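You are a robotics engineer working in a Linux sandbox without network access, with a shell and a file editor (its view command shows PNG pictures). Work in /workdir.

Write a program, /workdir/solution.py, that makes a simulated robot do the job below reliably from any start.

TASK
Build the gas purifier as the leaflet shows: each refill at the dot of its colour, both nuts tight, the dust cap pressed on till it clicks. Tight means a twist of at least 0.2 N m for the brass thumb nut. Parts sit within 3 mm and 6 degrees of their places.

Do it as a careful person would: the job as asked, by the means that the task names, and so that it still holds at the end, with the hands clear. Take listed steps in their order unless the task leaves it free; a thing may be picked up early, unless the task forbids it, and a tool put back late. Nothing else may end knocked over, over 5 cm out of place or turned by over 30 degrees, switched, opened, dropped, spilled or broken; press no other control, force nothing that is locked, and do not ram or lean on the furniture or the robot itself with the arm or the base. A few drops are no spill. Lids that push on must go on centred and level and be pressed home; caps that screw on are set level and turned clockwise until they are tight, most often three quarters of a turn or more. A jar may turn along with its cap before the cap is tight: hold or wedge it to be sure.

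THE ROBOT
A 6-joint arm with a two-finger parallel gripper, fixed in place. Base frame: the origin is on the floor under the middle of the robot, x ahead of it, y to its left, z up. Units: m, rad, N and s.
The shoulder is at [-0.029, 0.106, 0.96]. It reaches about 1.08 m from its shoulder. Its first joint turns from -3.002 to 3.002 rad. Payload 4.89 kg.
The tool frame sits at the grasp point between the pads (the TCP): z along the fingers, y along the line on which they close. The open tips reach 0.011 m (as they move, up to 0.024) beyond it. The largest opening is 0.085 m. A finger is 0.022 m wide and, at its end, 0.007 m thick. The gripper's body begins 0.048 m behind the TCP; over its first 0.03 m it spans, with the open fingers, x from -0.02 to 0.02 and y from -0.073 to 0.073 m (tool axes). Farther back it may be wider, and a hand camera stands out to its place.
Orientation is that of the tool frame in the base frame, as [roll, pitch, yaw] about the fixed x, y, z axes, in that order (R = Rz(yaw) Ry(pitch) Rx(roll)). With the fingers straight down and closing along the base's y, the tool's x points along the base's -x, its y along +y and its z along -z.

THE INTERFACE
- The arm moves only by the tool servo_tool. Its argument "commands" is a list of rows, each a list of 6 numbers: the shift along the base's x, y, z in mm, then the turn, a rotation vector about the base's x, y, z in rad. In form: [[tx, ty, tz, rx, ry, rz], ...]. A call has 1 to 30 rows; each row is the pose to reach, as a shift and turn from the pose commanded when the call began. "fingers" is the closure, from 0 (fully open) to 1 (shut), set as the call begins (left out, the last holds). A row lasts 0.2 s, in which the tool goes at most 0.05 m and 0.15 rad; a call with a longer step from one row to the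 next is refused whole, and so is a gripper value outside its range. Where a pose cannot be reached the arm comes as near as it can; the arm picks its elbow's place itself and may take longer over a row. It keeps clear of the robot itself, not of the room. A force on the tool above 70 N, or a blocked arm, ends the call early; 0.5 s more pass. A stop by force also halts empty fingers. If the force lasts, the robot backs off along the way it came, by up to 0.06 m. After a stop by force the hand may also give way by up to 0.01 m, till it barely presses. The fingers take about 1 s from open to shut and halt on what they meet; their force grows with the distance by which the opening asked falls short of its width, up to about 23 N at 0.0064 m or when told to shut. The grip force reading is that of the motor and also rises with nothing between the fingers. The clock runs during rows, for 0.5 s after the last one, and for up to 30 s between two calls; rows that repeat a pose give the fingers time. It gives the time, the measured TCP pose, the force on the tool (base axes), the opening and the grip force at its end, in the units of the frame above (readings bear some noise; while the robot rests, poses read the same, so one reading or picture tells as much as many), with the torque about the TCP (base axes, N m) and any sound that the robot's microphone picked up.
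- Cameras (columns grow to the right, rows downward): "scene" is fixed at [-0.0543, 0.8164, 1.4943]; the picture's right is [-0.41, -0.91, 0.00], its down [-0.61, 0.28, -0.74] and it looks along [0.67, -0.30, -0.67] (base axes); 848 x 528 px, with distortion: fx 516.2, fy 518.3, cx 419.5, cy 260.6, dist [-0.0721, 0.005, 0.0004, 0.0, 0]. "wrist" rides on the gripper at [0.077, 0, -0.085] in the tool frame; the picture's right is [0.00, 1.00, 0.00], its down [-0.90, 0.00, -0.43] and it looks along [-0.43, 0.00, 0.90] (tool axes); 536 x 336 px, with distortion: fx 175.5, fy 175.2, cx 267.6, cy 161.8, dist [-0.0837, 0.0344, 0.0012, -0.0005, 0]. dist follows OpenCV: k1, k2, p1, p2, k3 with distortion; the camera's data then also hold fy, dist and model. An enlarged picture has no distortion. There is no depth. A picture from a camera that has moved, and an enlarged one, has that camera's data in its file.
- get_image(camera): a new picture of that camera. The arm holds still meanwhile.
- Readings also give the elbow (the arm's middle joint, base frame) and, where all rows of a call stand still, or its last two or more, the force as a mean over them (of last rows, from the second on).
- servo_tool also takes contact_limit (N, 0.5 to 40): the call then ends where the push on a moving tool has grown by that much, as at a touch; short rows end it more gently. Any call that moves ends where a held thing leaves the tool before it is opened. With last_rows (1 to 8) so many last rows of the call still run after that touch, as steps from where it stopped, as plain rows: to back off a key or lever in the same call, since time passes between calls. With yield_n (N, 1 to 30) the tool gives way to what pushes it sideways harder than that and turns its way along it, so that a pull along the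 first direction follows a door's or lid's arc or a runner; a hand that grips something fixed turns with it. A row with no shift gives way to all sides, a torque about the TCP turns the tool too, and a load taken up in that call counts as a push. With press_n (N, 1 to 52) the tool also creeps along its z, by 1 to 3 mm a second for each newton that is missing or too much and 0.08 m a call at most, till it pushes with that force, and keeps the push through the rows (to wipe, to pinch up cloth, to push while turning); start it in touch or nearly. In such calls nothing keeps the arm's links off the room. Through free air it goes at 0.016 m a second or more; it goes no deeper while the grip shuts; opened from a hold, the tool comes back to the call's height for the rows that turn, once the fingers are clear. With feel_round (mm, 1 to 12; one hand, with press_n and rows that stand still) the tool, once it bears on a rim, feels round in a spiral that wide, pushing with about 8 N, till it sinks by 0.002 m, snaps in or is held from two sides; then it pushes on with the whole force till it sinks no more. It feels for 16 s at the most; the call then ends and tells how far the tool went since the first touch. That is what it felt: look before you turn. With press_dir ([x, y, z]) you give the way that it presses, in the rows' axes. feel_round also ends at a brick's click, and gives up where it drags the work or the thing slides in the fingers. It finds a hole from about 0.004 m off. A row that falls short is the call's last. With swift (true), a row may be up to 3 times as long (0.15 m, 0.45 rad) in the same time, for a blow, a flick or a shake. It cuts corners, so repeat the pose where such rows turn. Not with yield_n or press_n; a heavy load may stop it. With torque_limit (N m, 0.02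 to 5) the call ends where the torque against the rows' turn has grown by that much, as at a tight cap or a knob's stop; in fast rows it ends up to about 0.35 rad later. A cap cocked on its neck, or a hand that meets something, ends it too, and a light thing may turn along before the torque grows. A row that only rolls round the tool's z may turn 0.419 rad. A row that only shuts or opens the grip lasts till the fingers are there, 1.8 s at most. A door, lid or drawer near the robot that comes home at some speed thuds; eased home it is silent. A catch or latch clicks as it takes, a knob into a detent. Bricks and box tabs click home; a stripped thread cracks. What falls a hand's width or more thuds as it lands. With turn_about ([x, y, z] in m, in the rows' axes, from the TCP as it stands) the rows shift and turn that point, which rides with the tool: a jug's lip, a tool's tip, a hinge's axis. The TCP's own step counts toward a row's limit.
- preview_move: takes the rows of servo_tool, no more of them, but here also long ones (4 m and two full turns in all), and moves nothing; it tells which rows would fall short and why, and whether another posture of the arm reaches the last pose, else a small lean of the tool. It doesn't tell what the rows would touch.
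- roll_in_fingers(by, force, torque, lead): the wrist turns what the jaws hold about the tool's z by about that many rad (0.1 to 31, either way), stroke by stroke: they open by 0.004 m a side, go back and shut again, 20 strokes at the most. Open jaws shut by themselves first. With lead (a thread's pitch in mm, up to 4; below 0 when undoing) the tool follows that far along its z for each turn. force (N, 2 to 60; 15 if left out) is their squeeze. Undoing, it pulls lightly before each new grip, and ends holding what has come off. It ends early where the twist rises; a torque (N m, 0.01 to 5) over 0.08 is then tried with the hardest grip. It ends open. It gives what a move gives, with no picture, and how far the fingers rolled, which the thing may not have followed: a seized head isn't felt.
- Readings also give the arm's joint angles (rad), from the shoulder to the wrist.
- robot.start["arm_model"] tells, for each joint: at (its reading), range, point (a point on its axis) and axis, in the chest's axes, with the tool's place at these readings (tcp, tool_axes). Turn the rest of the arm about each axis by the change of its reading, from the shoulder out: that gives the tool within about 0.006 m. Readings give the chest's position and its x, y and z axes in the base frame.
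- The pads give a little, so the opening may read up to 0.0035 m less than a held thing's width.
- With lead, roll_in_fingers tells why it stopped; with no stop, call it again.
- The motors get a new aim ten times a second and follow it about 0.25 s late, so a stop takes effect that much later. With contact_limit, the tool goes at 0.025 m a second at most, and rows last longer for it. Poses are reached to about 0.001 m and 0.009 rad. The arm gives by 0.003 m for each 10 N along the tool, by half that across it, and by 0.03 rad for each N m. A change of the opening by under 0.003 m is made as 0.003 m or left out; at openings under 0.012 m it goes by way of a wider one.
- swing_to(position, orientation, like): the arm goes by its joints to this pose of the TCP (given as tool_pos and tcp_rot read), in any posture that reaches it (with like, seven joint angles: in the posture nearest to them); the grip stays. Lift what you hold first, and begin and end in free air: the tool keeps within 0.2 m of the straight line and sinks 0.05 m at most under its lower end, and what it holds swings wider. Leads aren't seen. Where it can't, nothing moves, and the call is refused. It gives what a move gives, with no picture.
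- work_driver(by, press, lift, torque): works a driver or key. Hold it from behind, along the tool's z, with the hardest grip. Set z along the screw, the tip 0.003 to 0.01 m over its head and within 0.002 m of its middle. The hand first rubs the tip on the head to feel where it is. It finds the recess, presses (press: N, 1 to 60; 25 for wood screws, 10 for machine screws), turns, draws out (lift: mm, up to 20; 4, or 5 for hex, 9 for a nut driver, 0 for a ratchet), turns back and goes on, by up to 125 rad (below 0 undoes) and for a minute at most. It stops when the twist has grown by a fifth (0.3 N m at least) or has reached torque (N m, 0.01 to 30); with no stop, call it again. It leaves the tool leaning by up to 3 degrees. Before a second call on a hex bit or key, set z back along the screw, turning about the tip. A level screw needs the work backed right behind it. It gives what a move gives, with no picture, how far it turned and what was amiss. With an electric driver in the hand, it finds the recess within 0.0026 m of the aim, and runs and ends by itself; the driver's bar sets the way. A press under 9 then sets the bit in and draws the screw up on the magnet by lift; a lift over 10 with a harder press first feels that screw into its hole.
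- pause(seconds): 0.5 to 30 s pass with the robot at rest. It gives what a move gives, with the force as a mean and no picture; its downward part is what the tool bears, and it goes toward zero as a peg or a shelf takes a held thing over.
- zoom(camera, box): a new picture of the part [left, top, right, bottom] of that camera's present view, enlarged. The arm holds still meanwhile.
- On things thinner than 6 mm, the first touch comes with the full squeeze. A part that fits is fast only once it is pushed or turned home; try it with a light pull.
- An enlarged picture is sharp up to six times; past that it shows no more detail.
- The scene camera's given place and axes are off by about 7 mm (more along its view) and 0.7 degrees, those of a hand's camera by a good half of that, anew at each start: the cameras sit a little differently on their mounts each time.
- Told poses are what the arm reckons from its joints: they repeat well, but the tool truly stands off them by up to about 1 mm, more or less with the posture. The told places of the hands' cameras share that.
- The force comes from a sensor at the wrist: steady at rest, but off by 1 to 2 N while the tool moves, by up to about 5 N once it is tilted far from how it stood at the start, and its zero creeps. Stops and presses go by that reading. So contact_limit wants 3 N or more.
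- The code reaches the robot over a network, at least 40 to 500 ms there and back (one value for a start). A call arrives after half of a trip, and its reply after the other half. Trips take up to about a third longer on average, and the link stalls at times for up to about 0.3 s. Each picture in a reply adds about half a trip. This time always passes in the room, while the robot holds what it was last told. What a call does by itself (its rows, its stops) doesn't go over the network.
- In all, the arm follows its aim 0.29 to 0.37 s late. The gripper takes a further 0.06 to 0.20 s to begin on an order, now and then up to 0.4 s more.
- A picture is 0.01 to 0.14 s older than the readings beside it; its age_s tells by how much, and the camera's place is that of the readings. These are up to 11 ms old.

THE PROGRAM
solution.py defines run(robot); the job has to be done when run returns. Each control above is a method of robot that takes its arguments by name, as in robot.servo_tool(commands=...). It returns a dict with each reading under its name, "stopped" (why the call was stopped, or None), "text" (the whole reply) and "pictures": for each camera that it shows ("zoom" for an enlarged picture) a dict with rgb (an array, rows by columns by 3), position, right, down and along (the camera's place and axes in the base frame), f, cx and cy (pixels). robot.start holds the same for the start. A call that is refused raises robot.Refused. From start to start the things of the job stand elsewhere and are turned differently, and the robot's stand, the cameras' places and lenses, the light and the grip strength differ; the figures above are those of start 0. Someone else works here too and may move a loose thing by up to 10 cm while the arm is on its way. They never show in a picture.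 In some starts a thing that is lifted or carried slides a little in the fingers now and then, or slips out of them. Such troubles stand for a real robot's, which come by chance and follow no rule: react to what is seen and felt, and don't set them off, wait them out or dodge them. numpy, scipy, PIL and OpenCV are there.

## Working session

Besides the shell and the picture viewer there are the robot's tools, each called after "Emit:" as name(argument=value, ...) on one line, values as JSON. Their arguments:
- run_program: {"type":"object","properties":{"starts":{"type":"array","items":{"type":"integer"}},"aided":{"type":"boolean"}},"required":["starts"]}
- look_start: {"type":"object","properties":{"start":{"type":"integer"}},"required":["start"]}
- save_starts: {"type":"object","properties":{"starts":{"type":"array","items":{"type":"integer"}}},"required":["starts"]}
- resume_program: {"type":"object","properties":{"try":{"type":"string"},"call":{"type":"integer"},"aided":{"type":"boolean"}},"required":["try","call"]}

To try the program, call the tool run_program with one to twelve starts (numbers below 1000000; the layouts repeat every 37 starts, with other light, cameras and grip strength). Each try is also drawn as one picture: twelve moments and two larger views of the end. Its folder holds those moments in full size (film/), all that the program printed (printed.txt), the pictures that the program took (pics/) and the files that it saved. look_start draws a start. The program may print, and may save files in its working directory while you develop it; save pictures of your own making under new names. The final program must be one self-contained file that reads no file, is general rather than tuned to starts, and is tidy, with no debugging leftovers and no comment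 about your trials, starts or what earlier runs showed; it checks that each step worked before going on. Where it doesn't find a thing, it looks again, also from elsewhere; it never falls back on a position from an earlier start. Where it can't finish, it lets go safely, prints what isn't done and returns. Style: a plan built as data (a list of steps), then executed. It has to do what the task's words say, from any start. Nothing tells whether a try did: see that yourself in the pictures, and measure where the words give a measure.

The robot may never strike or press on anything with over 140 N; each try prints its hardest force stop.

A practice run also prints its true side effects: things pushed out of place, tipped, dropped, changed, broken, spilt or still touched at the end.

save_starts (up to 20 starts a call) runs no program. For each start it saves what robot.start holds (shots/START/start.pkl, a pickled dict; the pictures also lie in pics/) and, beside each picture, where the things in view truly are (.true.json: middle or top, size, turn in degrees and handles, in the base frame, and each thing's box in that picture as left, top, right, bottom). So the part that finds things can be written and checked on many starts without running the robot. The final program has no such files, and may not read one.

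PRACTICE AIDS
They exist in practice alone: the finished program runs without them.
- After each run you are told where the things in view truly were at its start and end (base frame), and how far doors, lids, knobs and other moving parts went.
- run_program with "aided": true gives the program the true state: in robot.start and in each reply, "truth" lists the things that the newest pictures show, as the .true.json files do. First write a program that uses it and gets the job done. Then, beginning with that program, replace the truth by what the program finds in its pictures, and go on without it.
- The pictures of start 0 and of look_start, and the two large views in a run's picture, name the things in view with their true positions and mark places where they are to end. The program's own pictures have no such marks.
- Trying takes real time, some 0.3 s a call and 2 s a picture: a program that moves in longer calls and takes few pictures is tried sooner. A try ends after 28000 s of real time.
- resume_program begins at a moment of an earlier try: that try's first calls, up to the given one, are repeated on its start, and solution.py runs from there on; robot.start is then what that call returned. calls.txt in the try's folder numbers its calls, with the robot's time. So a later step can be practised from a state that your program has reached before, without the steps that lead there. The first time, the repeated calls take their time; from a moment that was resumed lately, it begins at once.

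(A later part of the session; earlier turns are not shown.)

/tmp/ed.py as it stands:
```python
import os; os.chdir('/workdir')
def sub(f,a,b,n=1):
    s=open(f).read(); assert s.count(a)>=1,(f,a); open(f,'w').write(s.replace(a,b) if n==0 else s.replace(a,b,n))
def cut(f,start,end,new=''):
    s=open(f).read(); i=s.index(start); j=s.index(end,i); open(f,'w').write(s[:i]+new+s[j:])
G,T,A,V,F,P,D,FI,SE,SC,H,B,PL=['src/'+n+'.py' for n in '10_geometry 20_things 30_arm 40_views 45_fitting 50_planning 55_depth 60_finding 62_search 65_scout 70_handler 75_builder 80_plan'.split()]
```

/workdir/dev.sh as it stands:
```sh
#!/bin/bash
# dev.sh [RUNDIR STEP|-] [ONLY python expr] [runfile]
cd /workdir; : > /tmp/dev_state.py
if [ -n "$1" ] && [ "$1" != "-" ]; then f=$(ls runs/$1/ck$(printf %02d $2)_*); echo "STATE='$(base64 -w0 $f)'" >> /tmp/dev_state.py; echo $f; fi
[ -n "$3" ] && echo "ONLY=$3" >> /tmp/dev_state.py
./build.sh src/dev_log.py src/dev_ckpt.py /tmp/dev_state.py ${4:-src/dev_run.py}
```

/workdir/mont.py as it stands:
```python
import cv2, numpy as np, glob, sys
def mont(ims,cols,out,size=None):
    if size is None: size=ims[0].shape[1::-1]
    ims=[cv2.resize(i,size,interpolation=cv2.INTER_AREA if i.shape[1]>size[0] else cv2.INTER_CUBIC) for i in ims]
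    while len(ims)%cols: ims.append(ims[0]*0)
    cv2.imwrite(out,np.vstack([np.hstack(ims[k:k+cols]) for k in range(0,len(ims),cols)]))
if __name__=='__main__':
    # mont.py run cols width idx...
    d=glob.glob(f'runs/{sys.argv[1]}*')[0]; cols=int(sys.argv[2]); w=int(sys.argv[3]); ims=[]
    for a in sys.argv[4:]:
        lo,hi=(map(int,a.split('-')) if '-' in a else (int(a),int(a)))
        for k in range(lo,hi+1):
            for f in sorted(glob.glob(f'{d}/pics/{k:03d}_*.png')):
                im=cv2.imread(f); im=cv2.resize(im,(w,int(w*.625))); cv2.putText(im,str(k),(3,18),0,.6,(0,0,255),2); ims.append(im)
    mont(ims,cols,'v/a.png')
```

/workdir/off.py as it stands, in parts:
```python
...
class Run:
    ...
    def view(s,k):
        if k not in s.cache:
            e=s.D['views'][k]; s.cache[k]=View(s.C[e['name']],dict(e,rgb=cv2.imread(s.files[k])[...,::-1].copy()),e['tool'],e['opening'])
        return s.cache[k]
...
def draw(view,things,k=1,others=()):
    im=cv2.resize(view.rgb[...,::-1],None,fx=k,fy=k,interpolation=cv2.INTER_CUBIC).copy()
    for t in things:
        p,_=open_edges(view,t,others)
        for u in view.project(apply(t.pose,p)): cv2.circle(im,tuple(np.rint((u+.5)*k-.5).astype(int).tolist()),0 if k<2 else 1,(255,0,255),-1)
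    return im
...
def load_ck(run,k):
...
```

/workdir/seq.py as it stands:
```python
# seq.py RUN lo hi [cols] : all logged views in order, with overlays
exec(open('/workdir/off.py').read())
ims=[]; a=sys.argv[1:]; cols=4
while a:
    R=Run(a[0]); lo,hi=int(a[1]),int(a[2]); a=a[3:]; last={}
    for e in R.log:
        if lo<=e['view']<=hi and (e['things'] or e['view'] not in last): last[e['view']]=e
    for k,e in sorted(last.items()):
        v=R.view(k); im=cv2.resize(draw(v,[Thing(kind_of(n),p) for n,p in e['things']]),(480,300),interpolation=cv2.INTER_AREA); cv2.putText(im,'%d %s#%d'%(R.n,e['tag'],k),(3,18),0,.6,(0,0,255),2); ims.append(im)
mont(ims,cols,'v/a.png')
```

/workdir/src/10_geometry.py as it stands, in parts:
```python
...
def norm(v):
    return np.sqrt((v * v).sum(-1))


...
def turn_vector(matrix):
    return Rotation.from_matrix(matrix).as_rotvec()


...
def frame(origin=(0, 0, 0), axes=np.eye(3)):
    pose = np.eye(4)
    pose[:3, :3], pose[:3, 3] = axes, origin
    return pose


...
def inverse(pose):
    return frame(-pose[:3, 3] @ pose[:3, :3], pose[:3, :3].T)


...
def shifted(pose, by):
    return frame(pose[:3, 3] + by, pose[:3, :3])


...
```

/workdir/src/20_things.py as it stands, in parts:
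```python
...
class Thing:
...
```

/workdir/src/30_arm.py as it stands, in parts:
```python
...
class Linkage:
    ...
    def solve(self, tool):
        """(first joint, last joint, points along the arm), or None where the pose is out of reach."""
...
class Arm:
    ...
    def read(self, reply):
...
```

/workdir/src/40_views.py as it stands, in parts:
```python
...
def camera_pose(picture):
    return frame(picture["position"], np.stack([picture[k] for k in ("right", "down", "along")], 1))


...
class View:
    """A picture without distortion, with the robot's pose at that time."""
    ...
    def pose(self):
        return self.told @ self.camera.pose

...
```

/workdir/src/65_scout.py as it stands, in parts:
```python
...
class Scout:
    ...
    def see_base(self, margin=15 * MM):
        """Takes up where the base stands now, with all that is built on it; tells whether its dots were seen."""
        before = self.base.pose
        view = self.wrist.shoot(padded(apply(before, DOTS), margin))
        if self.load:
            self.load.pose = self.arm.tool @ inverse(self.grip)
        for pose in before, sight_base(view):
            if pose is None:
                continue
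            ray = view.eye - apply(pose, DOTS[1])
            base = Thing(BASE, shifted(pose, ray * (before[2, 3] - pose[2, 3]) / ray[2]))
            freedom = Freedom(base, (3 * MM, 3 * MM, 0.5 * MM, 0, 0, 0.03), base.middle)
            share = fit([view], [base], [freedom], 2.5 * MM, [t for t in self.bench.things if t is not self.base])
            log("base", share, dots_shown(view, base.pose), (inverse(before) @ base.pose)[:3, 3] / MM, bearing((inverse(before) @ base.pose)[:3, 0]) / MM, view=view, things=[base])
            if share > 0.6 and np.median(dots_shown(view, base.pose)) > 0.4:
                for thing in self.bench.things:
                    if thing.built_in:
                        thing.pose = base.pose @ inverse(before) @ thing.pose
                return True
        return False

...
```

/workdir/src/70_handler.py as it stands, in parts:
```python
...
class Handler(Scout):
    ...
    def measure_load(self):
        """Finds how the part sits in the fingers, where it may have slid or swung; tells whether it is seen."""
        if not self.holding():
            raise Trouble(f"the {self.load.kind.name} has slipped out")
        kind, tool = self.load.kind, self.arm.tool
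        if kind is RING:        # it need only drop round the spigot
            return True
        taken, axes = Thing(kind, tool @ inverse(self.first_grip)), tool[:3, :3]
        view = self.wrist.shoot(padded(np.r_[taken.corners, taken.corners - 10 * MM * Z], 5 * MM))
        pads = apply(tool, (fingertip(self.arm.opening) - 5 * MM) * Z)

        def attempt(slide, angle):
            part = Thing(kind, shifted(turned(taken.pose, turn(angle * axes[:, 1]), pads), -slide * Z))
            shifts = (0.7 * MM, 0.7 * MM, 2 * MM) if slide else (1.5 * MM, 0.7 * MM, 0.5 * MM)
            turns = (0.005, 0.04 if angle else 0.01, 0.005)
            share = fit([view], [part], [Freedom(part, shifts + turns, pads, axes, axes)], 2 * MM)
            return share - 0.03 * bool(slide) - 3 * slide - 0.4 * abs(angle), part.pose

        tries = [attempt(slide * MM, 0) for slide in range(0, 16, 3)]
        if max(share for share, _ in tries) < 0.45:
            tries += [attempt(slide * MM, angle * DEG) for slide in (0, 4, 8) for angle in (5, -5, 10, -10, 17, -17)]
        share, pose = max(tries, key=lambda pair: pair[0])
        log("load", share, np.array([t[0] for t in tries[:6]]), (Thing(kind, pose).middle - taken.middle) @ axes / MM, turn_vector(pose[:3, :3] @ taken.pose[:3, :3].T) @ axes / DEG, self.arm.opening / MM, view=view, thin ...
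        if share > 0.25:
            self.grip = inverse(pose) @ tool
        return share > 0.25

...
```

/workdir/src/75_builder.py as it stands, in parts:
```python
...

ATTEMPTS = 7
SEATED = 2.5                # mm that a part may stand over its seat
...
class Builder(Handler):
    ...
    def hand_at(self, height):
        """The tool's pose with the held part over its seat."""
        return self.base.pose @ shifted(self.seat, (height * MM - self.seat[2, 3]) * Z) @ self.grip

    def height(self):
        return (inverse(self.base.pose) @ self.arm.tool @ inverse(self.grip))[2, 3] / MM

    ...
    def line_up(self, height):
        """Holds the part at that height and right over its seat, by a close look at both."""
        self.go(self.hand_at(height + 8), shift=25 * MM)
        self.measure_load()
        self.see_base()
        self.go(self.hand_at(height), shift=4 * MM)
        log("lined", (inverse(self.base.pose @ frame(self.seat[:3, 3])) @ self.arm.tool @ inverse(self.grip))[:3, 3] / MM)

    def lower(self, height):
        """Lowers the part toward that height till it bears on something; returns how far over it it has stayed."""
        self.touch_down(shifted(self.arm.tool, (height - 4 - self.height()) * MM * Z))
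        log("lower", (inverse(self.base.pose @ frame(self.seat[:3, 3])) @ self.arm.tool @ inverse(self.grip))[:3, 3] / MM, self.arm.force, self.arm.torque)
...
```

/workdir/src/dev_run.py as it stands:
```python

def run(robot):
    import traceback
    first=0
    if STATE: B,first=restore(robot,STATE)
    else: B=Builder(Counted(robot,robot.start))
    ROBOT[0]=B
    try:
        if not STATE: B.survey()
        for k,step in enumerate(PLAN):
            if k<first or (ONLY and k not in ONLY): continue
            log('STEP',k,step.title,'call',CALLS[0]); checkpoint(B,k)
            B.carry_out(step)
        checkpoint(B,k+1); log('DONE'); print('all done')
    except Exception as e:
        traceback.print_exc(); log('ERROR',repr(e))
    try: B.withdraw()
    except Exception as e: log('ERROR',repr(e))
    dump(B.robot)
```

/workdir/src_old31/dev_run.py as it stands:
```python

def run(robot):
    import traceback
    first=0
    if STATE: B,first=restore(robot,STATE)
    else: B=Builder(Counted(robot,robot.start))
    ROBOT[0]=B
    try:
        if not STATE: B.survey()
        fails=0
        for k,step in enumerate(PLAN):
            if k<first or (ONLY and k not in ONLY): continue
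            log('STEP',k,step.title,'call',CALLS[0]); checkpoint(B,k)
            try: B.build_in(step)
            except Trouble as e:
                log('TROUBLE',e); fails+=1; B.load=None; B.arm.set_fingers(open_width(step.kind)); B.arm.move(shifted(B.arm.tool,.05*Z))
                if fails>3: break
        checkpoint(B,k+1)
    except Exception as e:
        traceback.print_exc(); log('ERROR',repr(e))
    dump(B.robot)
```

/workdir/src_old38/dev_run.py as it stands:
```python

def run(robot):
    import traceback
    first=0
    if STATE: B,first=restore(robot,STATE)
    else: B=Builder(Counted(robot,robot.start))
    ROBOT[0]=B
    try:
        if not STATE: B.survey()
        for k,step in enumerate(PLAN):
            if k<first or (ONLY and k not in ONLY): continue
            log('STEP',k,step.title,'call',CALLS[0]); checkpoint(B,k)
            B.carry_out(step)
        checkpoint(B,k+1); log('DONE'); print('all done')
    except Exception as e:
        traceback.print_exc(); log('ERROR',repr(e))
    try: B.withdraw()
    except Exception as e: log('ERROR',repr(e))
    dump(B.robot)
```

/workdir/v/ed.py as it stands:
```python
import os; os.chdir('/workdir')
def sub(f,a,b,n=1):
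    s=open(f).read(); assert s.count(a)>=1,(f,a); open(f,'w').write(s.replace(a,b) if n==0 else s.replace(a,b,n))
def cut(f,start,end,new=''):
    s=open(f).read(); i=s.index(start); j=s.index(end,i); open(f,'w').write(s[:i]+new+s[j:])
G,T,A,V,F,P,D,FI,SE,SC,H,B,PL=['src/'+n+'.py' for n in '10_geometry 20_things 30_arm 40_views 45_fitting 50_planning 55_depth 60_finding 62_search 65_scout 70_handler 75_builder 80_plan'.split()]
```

View /workdir/v/a.png

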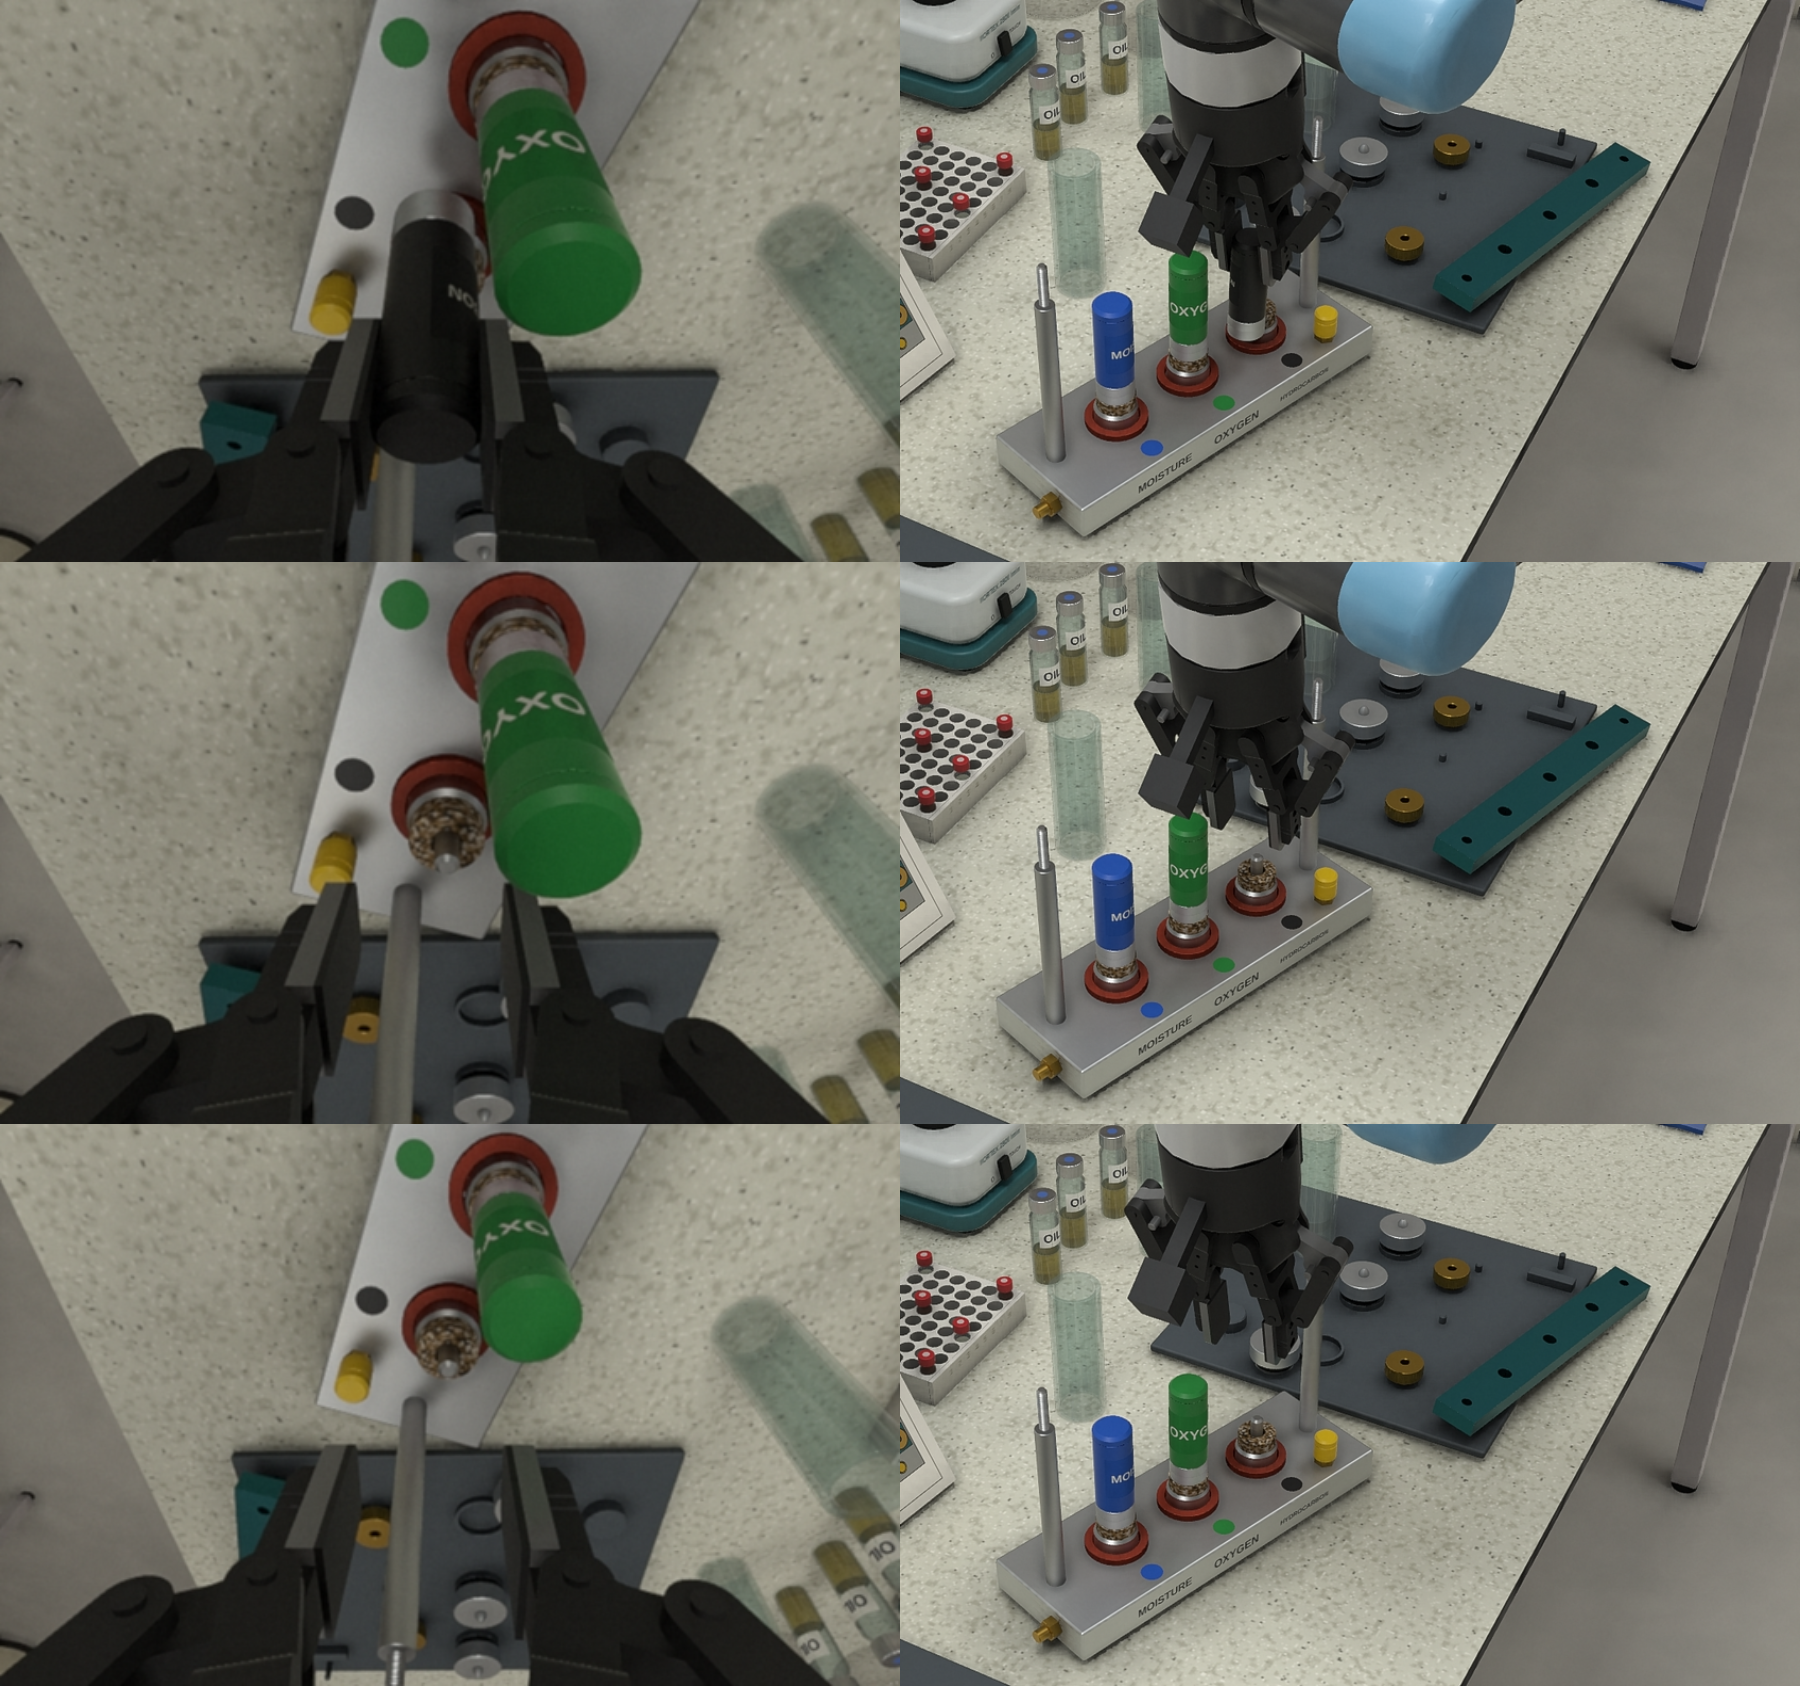

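```bash
cd /workdir
cat > v/t.py <<'EOF'
exec(open('/workdir/off.py').read())
R=Run('032_start2')
for k in (117,118,119,120): 
    v=R.view(k); print(k,np.round(v.tool[:3,3]*1000,1),np.round(Rotation.from_matrix(v.tool[:3,:3]).as_euler('xyz'),4))
J=json.load(open('runs/041_start2/pics/516_zoom.json')); print(J)
t=R.view(120).tool
P=camera_pose(J)@inverse(R.W.mount); print(np.round(P[:3,3]*1000,1), turn_vector(P[:3,:3]@R.view(120).told[:3,:3].T@np.eye(3)) if 0 else turn_vector(camera_pose(J)[:3,:3]@R.view(120).told[:3,:3].T))
print(R.arm.linkage.solve(t)[:2])
EOF
timeout 100 python3 v/t.py; cat runs/*/log.txt | grep -E " lined " | sed 's/.*lined //' | tr -d '[]' | awk '{e=sqrt($1*$1+$2*$2); print e}' | sort -n | awk '{a[NR]=$1} END{print NR, a[int(NR/2)], a[int(NR*.75)], a[int(NR*.9)], a[int(NR*.97)], a[NR]}'; grep -h -B3 -E " lined " runs/0[34]*/log.txt | grep lined | sed 's/.*lined //' | tr -d '[]' | awk '{e=sqrt($1*$1+$2*$2); if(e>1.2) print}'
```

```text
117 [ 643.4  440.7 1009.6] [-3.136  0.23   2.535]
118 [ 643.4  440.7 1009.6] [-3.136  0.23   2.535]
119 [672.6 461.4 891.4] [-3.14   0.218  2.36 ]
120 [672.6 461.4 891.4] [-3.14   0.218  2.36 ]
{'position': [0.6039, 0.5269, 0.9351], 'right': [0.7107, 0.7034, 0.0077], 'down': [0.557, -0.5694, 0.6046], 'along': [0.4298, -0.4255, -0.7965], 'f': 329.3, 'cx': 266.6, 'cy': 154.1, 'age_s': 0.038}
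[670.6 462.1 868.6] [ 0.01667502  0.00268851 -0.00868693]
(np.float64(0.5368548419383), np.float64(1.312925576447922))
67 0.489183 0.690072 0.846463 1.03247 3.15357
-2.61 -1.77 15.00
```

```bash
cd /workdir; python3 - <<'EOF'
exec(open('/workdir/v/ed.py').read())
cut(H,'''        tries = [attempt(slide * MM, 0)''','''        share, pose = max(tries''','''        tries = [attempt(slide * MM, 0) for slide in range(0, 16, 3)]
        tries += [attempt(slide * MM, side * angle * DEG)
                  for slide in (0, 5) for side in (1, -1) for angle in (5, 10, 15, 21)]
''')
EOF
cat > v/t.py <<'EOF'
exec(open('/workdir/off.py').read())
R=Run('032_start2'); B=load_ck('032_start2',9)
def log(tag,*a,view=None,things=(),**k): print(tag,[np.round(x,2) for x in a]); ims.append(draw(view,things,2))
ims=[]
e=[e for e in R.log if e['tag']=='load' and e['view']==119][0]
B.load=Thing(REFILLS[2],e['things'][0][1]); B.first_grip=B.grip=inverse(B.load.pose)@R.view(119).tool
J=json.load(open('runs/041_start2/pics/516_zoom.json'))
tool=frame([0.6696, 0.4624, 0.8686],camera_pose(J)[:3,:3]@R.W.mount[:3,:3].T)
for v in R.view(119),View(B.wrist,dict(J,rgb=cv2.imread('runs/041_start2/pics/516_zoom.png')[...,::-1].copy()),tool,.0235):
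    B.arm.tool,B.arm.opening=v.tool,.0235; B.wrist.shoot=lambda p:v
    t=time.time(); B.measure_load(); print(time.time()-t, (inverse(B.base.pose)@v.tool@inverse(B.grip))[:3,3]/MM)
mont(ims,2,'v/a.png')
EOF
timeout 100 python3 v/t.py
```

```text
load [np.float64(0.84), array([0.84, 0.51, 0.32, 0.37, 0.48, 0.48]), array([ 0.08,  0.01, -0.11]), array([ 0.11, -0.02, -0.03]), np.float64(23.5)]
0.754723310470581 [42.64469067 23.6025431  71.77972266]
load [np.float64(0.78), array([0.78, 0.48, 0.28, 0.27, 0.43, 0.39]), array([-0.02, -0.  ,  0.14]), array([ 0.07, -0.1 , -0.02]), np.float64(23.5)]
0.787236213684082 [39.69661104 21.82841096 48.76373325]
```

View /workdir/v/a.png

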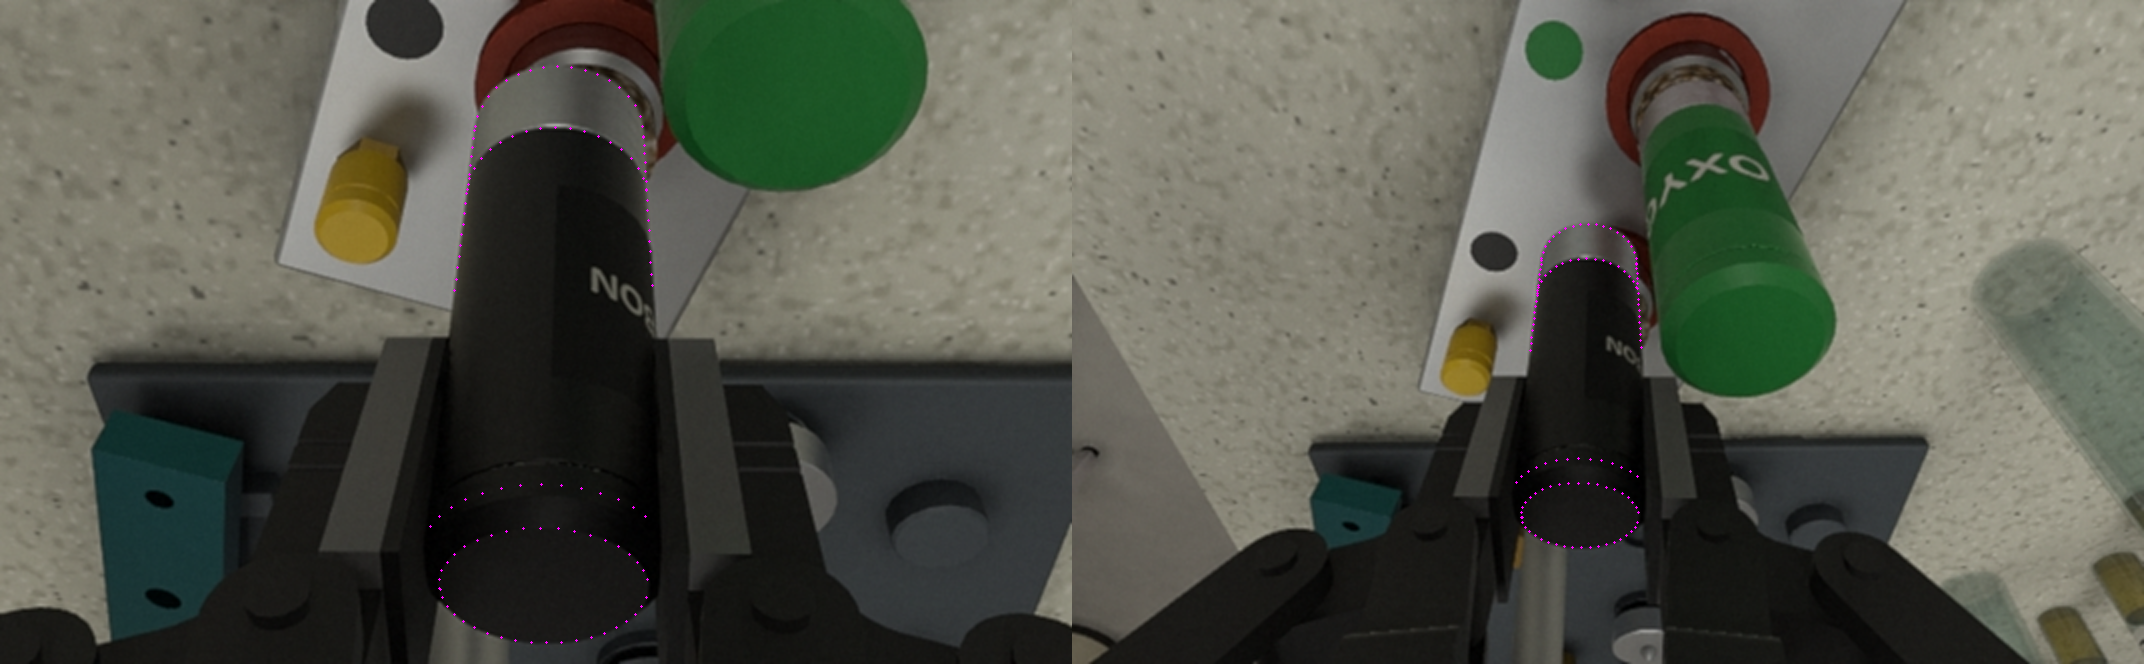

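```bash
cd /workdir; cat > v/t.py <<'EOF'
exec(open('/workdir/off.py').read())
for k in range(0,10):
    B=load_ck('032_start2',k); A=B.base.pose[:3,:3]; print(k,np.abs(A.T@A-np.eye(3)).max())
EOF
timeout 100 python3 v/t.py
python3 - <<'EOF'
exec(open('/workdir/v/ed.py').read())
cut(H,'''        tries += [attempt(slide * MM, side''','''        share, pose = max(tries''','''        if max(share for share, _ in tries) < 0.6:
            tries += [attempt(slide * MM, angle * DEG) for slide in (0, 4, 8) for angle in (5, -5, 10, -10, 17, -17)]
''')
sub(SC,'''                        thing.pose = base.pose @ inverse(before) @ thing.pose
''','''                        thing.pose = base.pose @ inverse(before) @ thing.pose
                self.base.pose = base.pose
''')
sub(B,'''        self.go(self.hand_at(height), shift=4 * MM)
''','''        self.go(self.hand_at(height), shift=4 * MM)
        for _ in range(3):
            miss = self.base.pose @ self.seat[:, 3] - self.arm.tool @ inverse(self.grip)[:, 3]
            if norm(miss[:2]) > 0.7 * MM:
                self.go(shifted(self.arm.tool, miss[:3]))
''')
EOF
./dev.sh - -
```

```text
0 1.1534995181250451e-11
1 1.038148456089516e-10
2 2.8030018306424154e-09
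3 7.568104931632291e-08
4 2.043386318706375e-06
5 1.8390326553929803e-05
6 0.00016550076416044224
7 0.001488521200027515
8 0.013317202190729738
9 0.0772897613107052
```

```bash
cd /workdir; python3 - <<'EOF'
exec(open('/workdir/v/ed.py').read())
sub(B,'''            miss = self.base.pose @ self.seat[:, 3] - self.arm.tool @ inverse(self.grip)[:, 3]
            if norm(miss[:2]) > 0.7 * MM:
                self.go(shifted(self.arm.tool, miss[:3]))
''','''            miss = (self.base.pose @ self.seat - self.arm.tool @ inverse(self.grip))[:3, 3] * [1, 1, 0]
            if norm(miss) > 0.7 * MM:
                self.go(shifted(self.arm.tool, miss))
''')
sub(B,'''ATTEMPTS = 7''','''ATTEMPTS = 7''')
EOF
echo "ATTEMPTS=3" > /tmp/a.py; cat src/dev_run.py >> /tmp/a.py; ./dev.sh - - "" /tmp/a.py
```

```text
(no output)
```

Emit:
run_program(starts=[2,7,12,16], aided=true)

```text
start 2: the program ran to its end; ended at 1091 s after 721 calls; force stops 0; side effects: none; picture: runs/042_start2/film.png
truly, at the start (base frame, m): purifier base middle [0.656, 0.51, 0.838], turned -65.0 degrees; red seal ring middle [0.331, 0.699, 0.768], turned -45.0 degrees; bronze frit middle [0.38, 0.749, 0.768], turned -45.0 degrees; blue moisture refill middle [0.55, 0.706, 0.794], turned -45.0 degrees; clear sleeve middle [0.98, 0.431, 0.801], turned -121.0 degrees; sleeve head middle [0.802, 0.398, 0.772], turned -118.0 degrees; red seal ring middle [0.384, 0.646, 0.768], turned -45.0 degrees; bronze frit middle [0.433, 0.695, 0.768], turned -45.0 degrees; green oxygen refill middle [0.468, 0.822, 0.794], turned -36.0 degrees; clear sleeve middle [0.806, 0.541, 0.801], turned 76.0 degrees; sleeve head middle [0.859, 0.308, 0.772], turned -45.0 degrees; red seal ring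 middle [0.437, 0.593, 0.768], turned -45.0 degrees; bronze frit middle [0.486, 0.642, 0.768], turned -45.0 degrees; black hydrocarbon refill middle [0.509, 0.778, 0.794], turned 168.0 degrees; clear sleeve middle [0.936, 0.32, 0.809], turned -101.0 degrees; sleeve head middle [0.912, 0.255, 0.772], turned -45.0 degrees
truly, at the end (base frame, m): purifier base middle [0.656, 0.51, 0.838], turned -65.0 degrees; red seal ring middle [0.687, 0.451, 0.779], turned -85.0 degrees; bronze frit middle [0.688, 0.451, 0.795], turned -33.0 degrees; blue moisture refill middle [0.637, 0.559, 0.836], turned -13.0 degrees; clear sleeve middle [0.687, 0.451, 0.833], turned -84.0 degrees; sleeve head middle [0.637, 0.559, 0.889], turned 147.0 degrees; red seal ring middle [0.662, 0.505, 0.779], turned -101.0 degrees; bronze frit middle [0.662, 0.505, 0.795], turned -70.0 degrees; green oxygen refill middle [0.662, 0.505, 0.836], turned -54.0 degrees; clear sleeve middle [0.637, 0.56, 0.833], turned 61.0 degrees; sleeve head middle [0.662, 0.505, 0.889], turned 31.0 degrees; red seal ring middle [0.637, 0.559, 0.779], turned -79.0 degrees; bronze frit middle [0.637, 0.559, 0.795], turned -20.0 degrees; black hydrocarbon refill middle [0.687, 0.451, 0.836], turned 134.0 degrees; clear sleeve middle [0.663, 0.505, 0.833], turned -54.0 degrees; sleeve head middle [0.687, 0.451, 0.889], turned -38.0 degrees
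sleeve head at the green dot: stopped in row 4: the held thing left the tool; the commanded pose is now the measured one
clamp bar over the studs: the fingers did not close on the clamp bar
clamp bar over the studs: the fingers did not close on the clamp bar
clamp bar over the studs: the base is not to be seen
Traceback (most recent call last):
  File "solution.py", line 1998, in run
    B.carry_out(step)
    ~~~~~~~~~~~^^^^^^
  File "solution.py", line 1702, in carry_out
    raise Trouble(f"{ATTEMPTS} attempts have failed")
<run_path>.Trouble: 3 attempts have failed

start 7: the program ran to its end; ended at 1041 s after 670 calls; force stops 0; side effects: none; picture: runs/042_start7/film.png
truly, at the start (base frame, m): purifier base middle [0.534, 0.521, 0.838], turned -86.0 degrees; red seal ring middle [0.224, 0.73, 0.768], turned -42.0 degrees; bronze frit middle [0.271, 0.782, 0.768], turned -42.0 degrees; blue moisture refill middle [0.435, 0.827, 0.794], turned -4.0 degrees; clear sleeve middle [0.938, 0.247, 0.801], turned -9.0 degrees; sleeve head middle [0.747, 0.412, 0.772], turned -154.0 degrees; red seal ring middle [0.28, 0.68, 0.768], turned -42.0 degrees; bronze frit middle [0.327, 0.732, 0.768], turned -42.0 degrees; green oxygen refill middle [0.371, 0.84, 0.794], turned 47.0 degrees; clear sleeve middle [0.862, 0.463, 0.801], turned 7.0 degrees; sleeve head middle [0.726, 0.356, 0.772], turned 40.0 degrees; red seal ring middle [0.336, 0.63, 0.768], turned -42.0 degrees; bronze frit middle [0.383, 0.682, 0.768], turned -42.0 degrees; black hydrocarbon refill middle [0.387, 0.799, 0.794], turned -42.0 degrees; clear sleeve middle [0.947, 0.375, 0.801], turned 21.0 degrees; sleeve head middle [0.836, 0.32, 0.772], turned 170.0 degrees
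truly, at the end (base frame, m): purifier base middle [0.534, 0.521, 0.838], turned -86.0 degrees; red seal ring middle [0.542, 0.455, 0.779], turned -103.0 degrees; bronze frit middle [0.542, 0.454, 0.795], turned -55.0 degrees; blue moisture refill middle [0.534, 0.574, 0.836], turned -20.0 degrees; clear sleeve middle [0.534, 0.574, 0.833], turned 25.0 degrees; sleeve head middle [0.538, 0.514, 0.889], turned -121.0 degrees; red seal ring middle [0.538, 0.514, 0.779], turned -155.0 degrees; bronze frit middle [0.537, 0.514, 0.795], turned -105.0 degrees; green oxygen refill middle [0.537, 0.514, 0.836], turned -30.0 degrees; clear sleeve middle [0.538, 0.514, 0.833], turned 13.0 degrees; sleeve head middle [0.534, 0.574, 0.889], turned 164.0 degrees; red seal ring middle [0.534, 0.574, 0.779], turned 144.0 degrees; bronze frit middle [0.534, 0.574, 0.795], turned -39.0 degrees; black hydrocarbon refill middle [0.542, 0.455, 0.836], turned -38.0 degrees; clear sleeve middle [0.542, 0.454, 0.833], turned 57.0 degrees; sleeve head middle [0.542, 0.454, 0.889], turned -116.0 degrees
seal ring at the blue dot: the fingers did not close on the seal ring
clamp bar over the studs: the fingers did not close on the clamp bar
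clamp bar over the studs: the fingers did not close on the clamp bar
clamp bar over the studs: the clamp bar is not where it was seen
Traceback (most recent call last):
  File "solution.py", line 1998, in run
    B.carry_out(step)
    ~~~~~~~~~~~^^^^^^
  File "solution.py", line 1702, in carry_out
    raise Trouble(f"{ATTEMPTS} attempts have failed")
<run_path>.Trouble: 3 attempts have failed

start 12: the program ran to its end; ended at 994 s after 700 calls; force stops 0; side effects: none; picture: runs/042_start12/film.png
truly, at the start (base frame, m): purifier base middle [0.611, -0.119, 0.838], turned -21.0 degrees; red seal ring middle [0.525, 0.265, 0.768], turned -90.0 degrees; bronze frit middle [0.595, 0.265, 0.768], turned -90.0 degrees; blue moisture refill middle [0.692, 0.079, 0.794], turned -91.0 degrees; clear sleeve middle [0.792, -0.411, 0.801], turned 150.0 degrees; sleeve head middle [0.625, -0.315, 0.772], turned -90.0 degrees; red seal ring middle [0.525, 0.19, 0.768], turned -90.0 degrees; bronze frit middle [0.595, 0.19, 0.768], turned -90.0 degrees; green oxygen refill middle [0.76, 0.355, 0.786], turned -143.0 degrees; clear sleeve middle [0.745, -0.559, 0.801], turned 171.0 degrees; sleeve head middle [0.625, -0.39, 0.772], turned -90.0 degrees; red seal ring middle [0.525, 0.115, 0.768], turned -90.0 degrees; bronze frit middle [0.595, 0.115, 0.768], turned -90.0 degrees; black hydrocarbon refill middle [0.717, 0.195, 0.794], turned -77.0 degrees; clear sleeve middle [0.713, -0.427, 0.809], turned 152.0 degrees; sleeve head middle [0.625, -0.465, 0.772], turned -90.0 degrees
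truly, at the end (base frame, m): purifier base middle [0.611, -0.119, 0.838], turned -21.0 degrees; red seal ring middle [0.676, -0.14, 0.779], turned -50.0 degrees; blue moisture refill middle [0.563, -0.098, 0.836], turned -83.0 degrees; clear sleeve middle [0.62, -0.119, 0.833], turned -141.0 degrees; sleeve head middle [0.563, -0.098, 0.889], turned 19.0 degrees; red seal ring middle [0.619, -0.12, 0.779], turned -91.0 degrees; bronze frit middle [0.619, -0.12, 0.795], turned -42.0 degrees; green oxygen refill middle [0.619, -0.119, 0.836], turned 3.0 degrees; clear sleeve middle [0.675, -0.141, 0.833], turned -109.0 degrees; sleeve head middle [0.619, -0.119, 0.889], turned -1.0 degrees; red seal ring middle [0.563, -0.098, 0.779], turned -8.0 degrees; bronze frit middle [0.563, -0.098, 0.795], turned -79.0 degrees; black hydrocarbon refill middle [0.675, -0.14, 0.836], turned -78.0 degrees; clear sleeve middle [0.563, -0.098, 0.833], turned -149.0 degrees; sleeve head middle [0.675, -0.14, 0.889], turned 40.0 degrees; teal clamp bar middle [0.452, -0.468, 0.756], turned -90.0 degrees
green refill at its dot: stopped in row 12: the held thing left the tool; the commanded pose is now the measured one
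clamp bar over the studs: the clamp bar is not where it was seen
clamp bar over the studs: the clamp bar is not where it was seen
clamp bar over the studs: the fingers did not close on the clamp bar
Traceback (most recent call last):
  File "solution.py", line 1998, in run
    B.carry_out(step)
    ~~~~~~~~~~~^^^^^^
  File "solution.py", line 1702, in carry_out
    raise Trouble(f"{ATTEMPTS} attempts have failed")
<run_path>.Trouble: 3 attempts have failed

start 16: the program ran to its end; ended at 1123 s after 752 calls; force stops 0; side effects: pur yoke on the floor; picture: runs/042_start16/film.png
truly, at the start (base frame, m): purifier base middle [0.62, 0.51, 0.838], turned -106.0 degrees; red seal ring middle [0.316, 0.683, 0.768], turned -41.0 degrees; bronze frit middle [0.362, 0.736, 0.768], turned -41.0 degrees; blue moisture refill middle [0.529, 0.769, 0.794], turned 103.0 degrees; clear sleeve middle [0.838, 0.566, 0.801], turned -153.0 degrees; sleeve head middle [0.781, 0.377, 0.772], turned 167.0 degrees; red seal ring middle [0.373, 0.634, 0.768], turned -41.0 degrees; bronze frit middle [0.419, 0.687, 0.768], turned -41.0 degrees; green oxygen refill middle [0.427, 0.837, 0.794], turned 167.0 degrees; clear sleeve middle [0.91, 0.492, 0.801], turned -99.0 degrees; sleeve head middle [0.854, 0.297, 0.772], turned -41.0 degrees; red seal ring middle [0.43, 0.585, 0.768], turned -41.0 degrees; bronze frit middle [0.475, 0.638, 0.768], turned -41.0 degrees; black hydrocarbon refill middle [0.468, 0.804, 0.794], turned -39.0 degrees; clear sleeve middle [0.994, 0.411, 0.801], turned 41.0 degrees; sleeve head middle [0.911, 0.248, 0.772], turned -41.0 degrees
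truly, at the end (base frame, m): purifier base middle [0.62, 0.51, 0.838], turned -106.0 degrees; red seal ring middle [0.603, 0.445, 0.779], turned -124.0 degrees; bronze frit middle [0.604, 0.444, 0.795], turned -68.0 degrees; blue moisture refill middle [0.637, 0.56, 0.836], turned 26.0 degrees; clear sleeve middle [0.637, 0.56, 0.833], turned 170.0 degrees; sleeve head middle [0.637, 0.559, 0.889], turned -159.0 degrees; red seal ring middle [0.62, 0.502, 0.779], turned -144.0 degrees; bronze frit middle [0.62, 0.502, 0.795], turned -108.0 degrees; green oxygen refill middle [0.62, 0.502, 0.836], turned 119.0 degrees; clear sleeve middle [0.621, 0.502, 0.833], turned -116.0 degrees; sleeve head middle [0.621, 0.502, 0.889], turned -7.0 degrees; red seal ring middle [0.637, 0.56, 0.779], turned 62.0 degrees; bronze frit middle [0.637, 0.559, 0.795], turned -58.0 degrees; black hydrocarbon refill middle [0.603, 0.444, 0.836], turned -57.0 degrees; clear sleeve middle [0.604, 0.444, 0.833], turned 45.0 degrees; sleeve head middle [0.604, 0.444, 0.889], turned -7.0 degrees
seal ring at the blue dot: the fingers did not close on the seal ring
clamp bar over the studs: the base is not to be seen
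clamp bar over the studs: the base is not to be seen
clamp bar over the studs: the base is not to be seen
Traceback (most recent call last):
  File "solution.py", line 1998, in run
    B.carry_out(step)
    ~~~~~~~~~~~^^^^^^
  File "solution.py", line 1702, in carry_out
    raise Trouble(f"{ATTEMPTS} attempts have failed")
<run_path>.Trouble: 3 attempts have failed
```

```bash
cd /workdir
for s in 2 7 12 16; do echo == $s; awk '/STEP 16/{f=1} f' runs/042_start$s/log.txt | grep -v -E " (near|far|round)#" | sed 's/np.float64//g' | grep -v -E "spot (thumb|sleeve|seal|dust|frit|b|g)" | cut -c1-170 | head -40; done
```

```text
== 2
 944.5 STEP 16 clamp bar over the studs call 628
 950.7 spot clamp bar [((1.3), array([753., 206., 766.]), 5)]
 950.7 seek#199 clamp bar ((0.8), 0.53, False) [0.38 0.66 -6.88] 0.46 5.38
 950.7 carry ((1.9202354647745759), 0, 0)
 956.9 hover#201 0.53 0.67 [-0.07 -0.09 -0.28]
 960.0 down 0.00
 961.3 grip 32.40 40.70 [3.20 0.00 1.70]
 961.3 TROUBLE the fingers did not close on the clamp bar
 972.0 spot clamp bar [((1.4), array([753., 206., 766.]), 5)]
 972.0 seek#203 clamp bar ((0.76), 0.55, False) [0.24 0.43 0.05] 0.60 4.59
 978.0 spot clamp bar [((1.3), array([753., 205., 766.]), 5)]
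 978.0 seek#206 clamp bar ((0.88), 0.52, False) [-0.76 -0.94 0.06] 0.07 5.13
 978.0 carry ((1.8806319462373433), 0, 0)
 983.2 hover#208 0.52 0.67 [-0.04 0.21 -0.25]
 986.1 down 0.00
 987.5 grip 32.40 40.90 [2.60 -1.00 1.40]
 987.5 TROUBLE the fingers did not close on the clamp bar
1022.5 spot clamp bar [((1.35), array([752., 205., 773.]), 8)]
1034.0 spot clamp bar [((1.3), array([752., 205., 766.]), 6)]
1034.0 seek#224 clamp bar ((0.94), 0.55, False) [0.33 0.14 -6.55] -0.31 6.33
1034.0 carry ((2.012062850242919), 0, 0)
1038.9 hover#226 0.53 0.65 [0.36 0.01 -0.19]
1041.9 down 0.00
1043.5 grip 31.90 41.00 [2.10 -0.30 1.80]
1052.6 base#227 0.00 [0.00 0.00 0.00] [0.00 0.00 0.00] 0.00
1056.2 base#228 0.70 [1.00 0.00 0.00] [0.31 -0.22 -0.02] 1.97
1058.9 base#229 0.00 [0.00 0.00 0.00] [0.00 0.00 0.00] 0.00
1062.8 base#230 0.00 [0.00 0.00 0.00] [0.00 0.00 0.00] 0.00
1068.2 base#231 0.00 [0.00 0.00 0.00] [0.00 0.00 0.00] 0.00
1075.0 base#232 0.00 [0.00 0.00 0.00] [0.00 0.00 0.00] 0.00
1075.0 TROUBLE the base is not to be seen
1081.8 load#233 0.65 [0.53 0.65 0.65 0.60 0.22 0.23] [-0.03 -0.06 4.48] [0.01 0.00 0.04] 31.90
1085.8 set 5.42
1089.2 ERROR Trouble('3 attempts have failed')
== 7
 939.2 STEP 16 clamp bar over the studs call 598
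 945.7 spot clamp bar [((0.94), array([681., 203., 766.]), 2)]
 945.7 seek#185 clamp bar ((0.69), 0.26, False) [-29.23 47.95 0.71] 4.79 1.98
 945.7 carry ((1.7234342405077123), 0, 0)
 951.5 hover#187 0.33 0.50 [-0.90 0.58 -0.04]
 954.5 down 0.00
 955.9 grip 32.30 28.60 [0.20 -0.30 0.80]
 955.9 TROUBLE the fingers did not close on the clamp bar
 966.7 spot clamp bar [((1.43), array([711., 155., 762.]), 2)]
 966.7 seek#189 clamp bar ((0.87), 0.6, False) [30.55 -48.47 -3.66] 1.71 1.70
 973.3 spot clamp bar [((0.88), array([679., 204., 768.]), 2)]
 973.3 seek#192 clamp bar ((0.69), 0.24, False) [-31.53 48.73 5.81] 6.92 2.05
 973.3 carry ((1.7290242942601552), 0, 0)
 977.7 hover#194 0.33 0.51 [0.61 -0.71 0.44]
 980.7 down 0.00
 982.5 grip 0.00 23.20 [-0.10 -0.60 1.00]
 982.5 TROUBLE the fingers did not close on the clamp bar
1019.6 spot clamp bar [((1.57), array([701., 149., 762.]), 2)]
1031.8 spot clamp bar [((0.93), array([666., 204., 763.]), 2)]
1031.8 seek#210 clamp bar ((0.7), 0.25, False) [-35.44 55.50 1.18] 3.44 1.70
1031.8 carry ((1.7257505101060364), 0, 0)
1036.7 hover#212 0.27 0.48 [-1.94 0.34 0.02]
1036.7 TROUBLE the clamp bar is not where it was seen
1039.9 ERROR Trouble('3 attempts have failed')
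== 12
 903.2 STEP 16 clamp bar over the studs call 631
 909.9 spot clamp bar [((1.59), array([ 445., -438.,  757.]), 3)]
 909.9 seek#206 clamp bar ((0.95), 0.72, False) [0.05 -0.50 -0.81] -1.58 3.39
 909.9 carry ((8.131569170539017), 0, -180)
 916.1 hover#208 0.03 0.16 [-0.32 0.71 0.01]
 916.1 TROUBLE the clamp bar is not where it was seen
 925.4 spot clamp bar [((1.59), array([ 452., -468.,  756.]), 0)]
 925.4 seek#210 clamp bar ((0.93), 0.72, False) [6.64 -29.47 -0.68] -1.07 0.34
 931.2 spot clamp bar [((0.95), array([ 451., -534.,  756.]), 1)]
 931.2 seek#213 clamp bar ((0.71), 0.29, False) [-0.27 -66.08 0.13] -0.97 0.54
 931.2 carry ((1.6201860075176069), 0, -180)
 935.6 hover#215 0.23 0.66 [0.15 1.16 0.08]
 935.6 TROUBLE the clamp bar is not where it was seen
 968.9 spot clamp bar [((1.7), array([ 451., -467.,  757.]), 0)]
 981.5 spot clamp bar [((1.57), array([ 452., -468.,  756.]), 2)]
 981.5 seek#231 clamp bar ((0.96), 0.71, False) [0.32 -0.23 -0.54] -1.28 1.84
 981.5 carry ((8.055748897274494), 0, -180)
 985.2 hover#233 0.68 0.79 [0.05 -0.73 -0.04]
 987.7 down 0.00
 989.0 grip 32.00 36.00 [0.20 -0.60 0.50]
 989.0 TROUBLE the fingers did not close on the clamp bar
 992.2 ERROR Trouble('3 attempts have failed')
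== 16
 914.3 STEP 16 clamp bar over the studs call 623
 920.1 spot clamp bar [((1.36), array([776., 204., 772.]), 1)]
 920.1 seek#193 clamp bar ((0.9), 0.56, False) [-0.90 -0.70 -1.47] 13.81 1.35
 920.1 carry ((1.6337401563650182), 0, 0)
 925.4 hover#195 0.62 0.70 [0.24 0.89 -0.20]
 928.3 down 0.00
 929.6 grip 31.90 25.80 [0.70 2.40 0.70]
 938.0 base#196 0.00 [0.00 0.00 0.00] [0.00 0.00 0.00] 0.00
 941.6 base#197 0.81 [0.36 0.00 0.00] [0.95 0.23 -0.01] 1.66
 944.5 base#198 0.00 [0.00 0.00 0.00] [0.00 0.00 0.00] 0.00
 948.3 base#199 0.00 [0.00 0.00 0.00] [0.00 0.00 0.00] 0.00
 953.7 base#200 0.00 [0.00 0.00 0.00] [0.00 0.00 0.00] 0.00
 960.5 base#201 0.00 [0.00 0.00 0.01] [0.00 0.00 0.00] 0.00
 960.5 TROUBLE the base is not to be seen
 968.2 load#202 0.66 [0.66 0.61 0.18 0.15 0.13 0.08] [0.08 0.02 -0.34] [0.01 -0.14 -0.03] 31.90
 972.2 set 5.55
 980.7 spot clamp bar [((1.65), array([456., 468., 755.]), 1)]
 980.7 seek#204 clamp bar ((0.97), 0.77, False) [0.42 -0.39 -1.28] -2.23 0.86
 986.5 spot clamp bar [((1.61), array([456., 469., 756.]), 1)]
 986.5 seek#207 clamp bar ((0.93), 0.72, False) [-0.16 0.53 0.74] -1.79 1.46
 986.5 carry ((1.574055867123149), 0, 0)
 990.1 hover#209 0.67 0.79 [-0.24 0.00 -0.01]
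 992.8 down 0.00
 994.1 grip 31.90 25.70 [1.10 1.30 0.40]
 998.4 base#210 0.00 [0.00 0.00 0.00] [0.00 0.00 0.00] 0.00
1002.0 base#211 0.80 [0.67 0.00 0.03] [0.83 0.40 -0.01] 0.50
1004.5 base#212 0.00 [0.00 0.00 0.00] [0.00 0.00 0.00] 0.00
1008.3 base#213 0.00 [0.00 0.00 0.00] [0.00 0.00 0.00] 0.00
1013.7 base#214 0.00 [0.00 0.00 0.00] [0.00 0.00 0.00] 0.00
1020.5 base#215 0.00 [0.00 0.00 0.00] [0.00 0.00 0.00] 0.00
1020.5 TROUBLE the base is not to be seen
1028.3 load#216 0.69 [0.69 0.65 0.15 0.14 0.12 0.08] [-0.14 0.04 -0.16] [0.01 -0.30 0.05] 31.90
1032.2 set 5.44
1064.9 spot clamp bar [((1.73), array([456., 467., 755.]), 1)]
1075.1 spot clamp bar [((1.64), array([456., 468., 755.]), 2)]
1075.1 seek#232 clamp bar ((0.91), 0.75, False) [-0.79 0.63 0.32] -1.84 2.27
1075.1 carry ((1.601987088331834), 0, 0)
1078.2 hover#234 0.66 0.79 [-0.57 0.31 0.13]
1080.9 down 0.00
1082.2 grip 31.90 26.10 [0.20 0.20 2.20]
```

```bash
cd /workdir; python3 seq.py 042_start2 198 201 042_start2 227 233 042_start7 184 187 042_start12 206 208 042_start16 202 202
```

```text
(no output)
```

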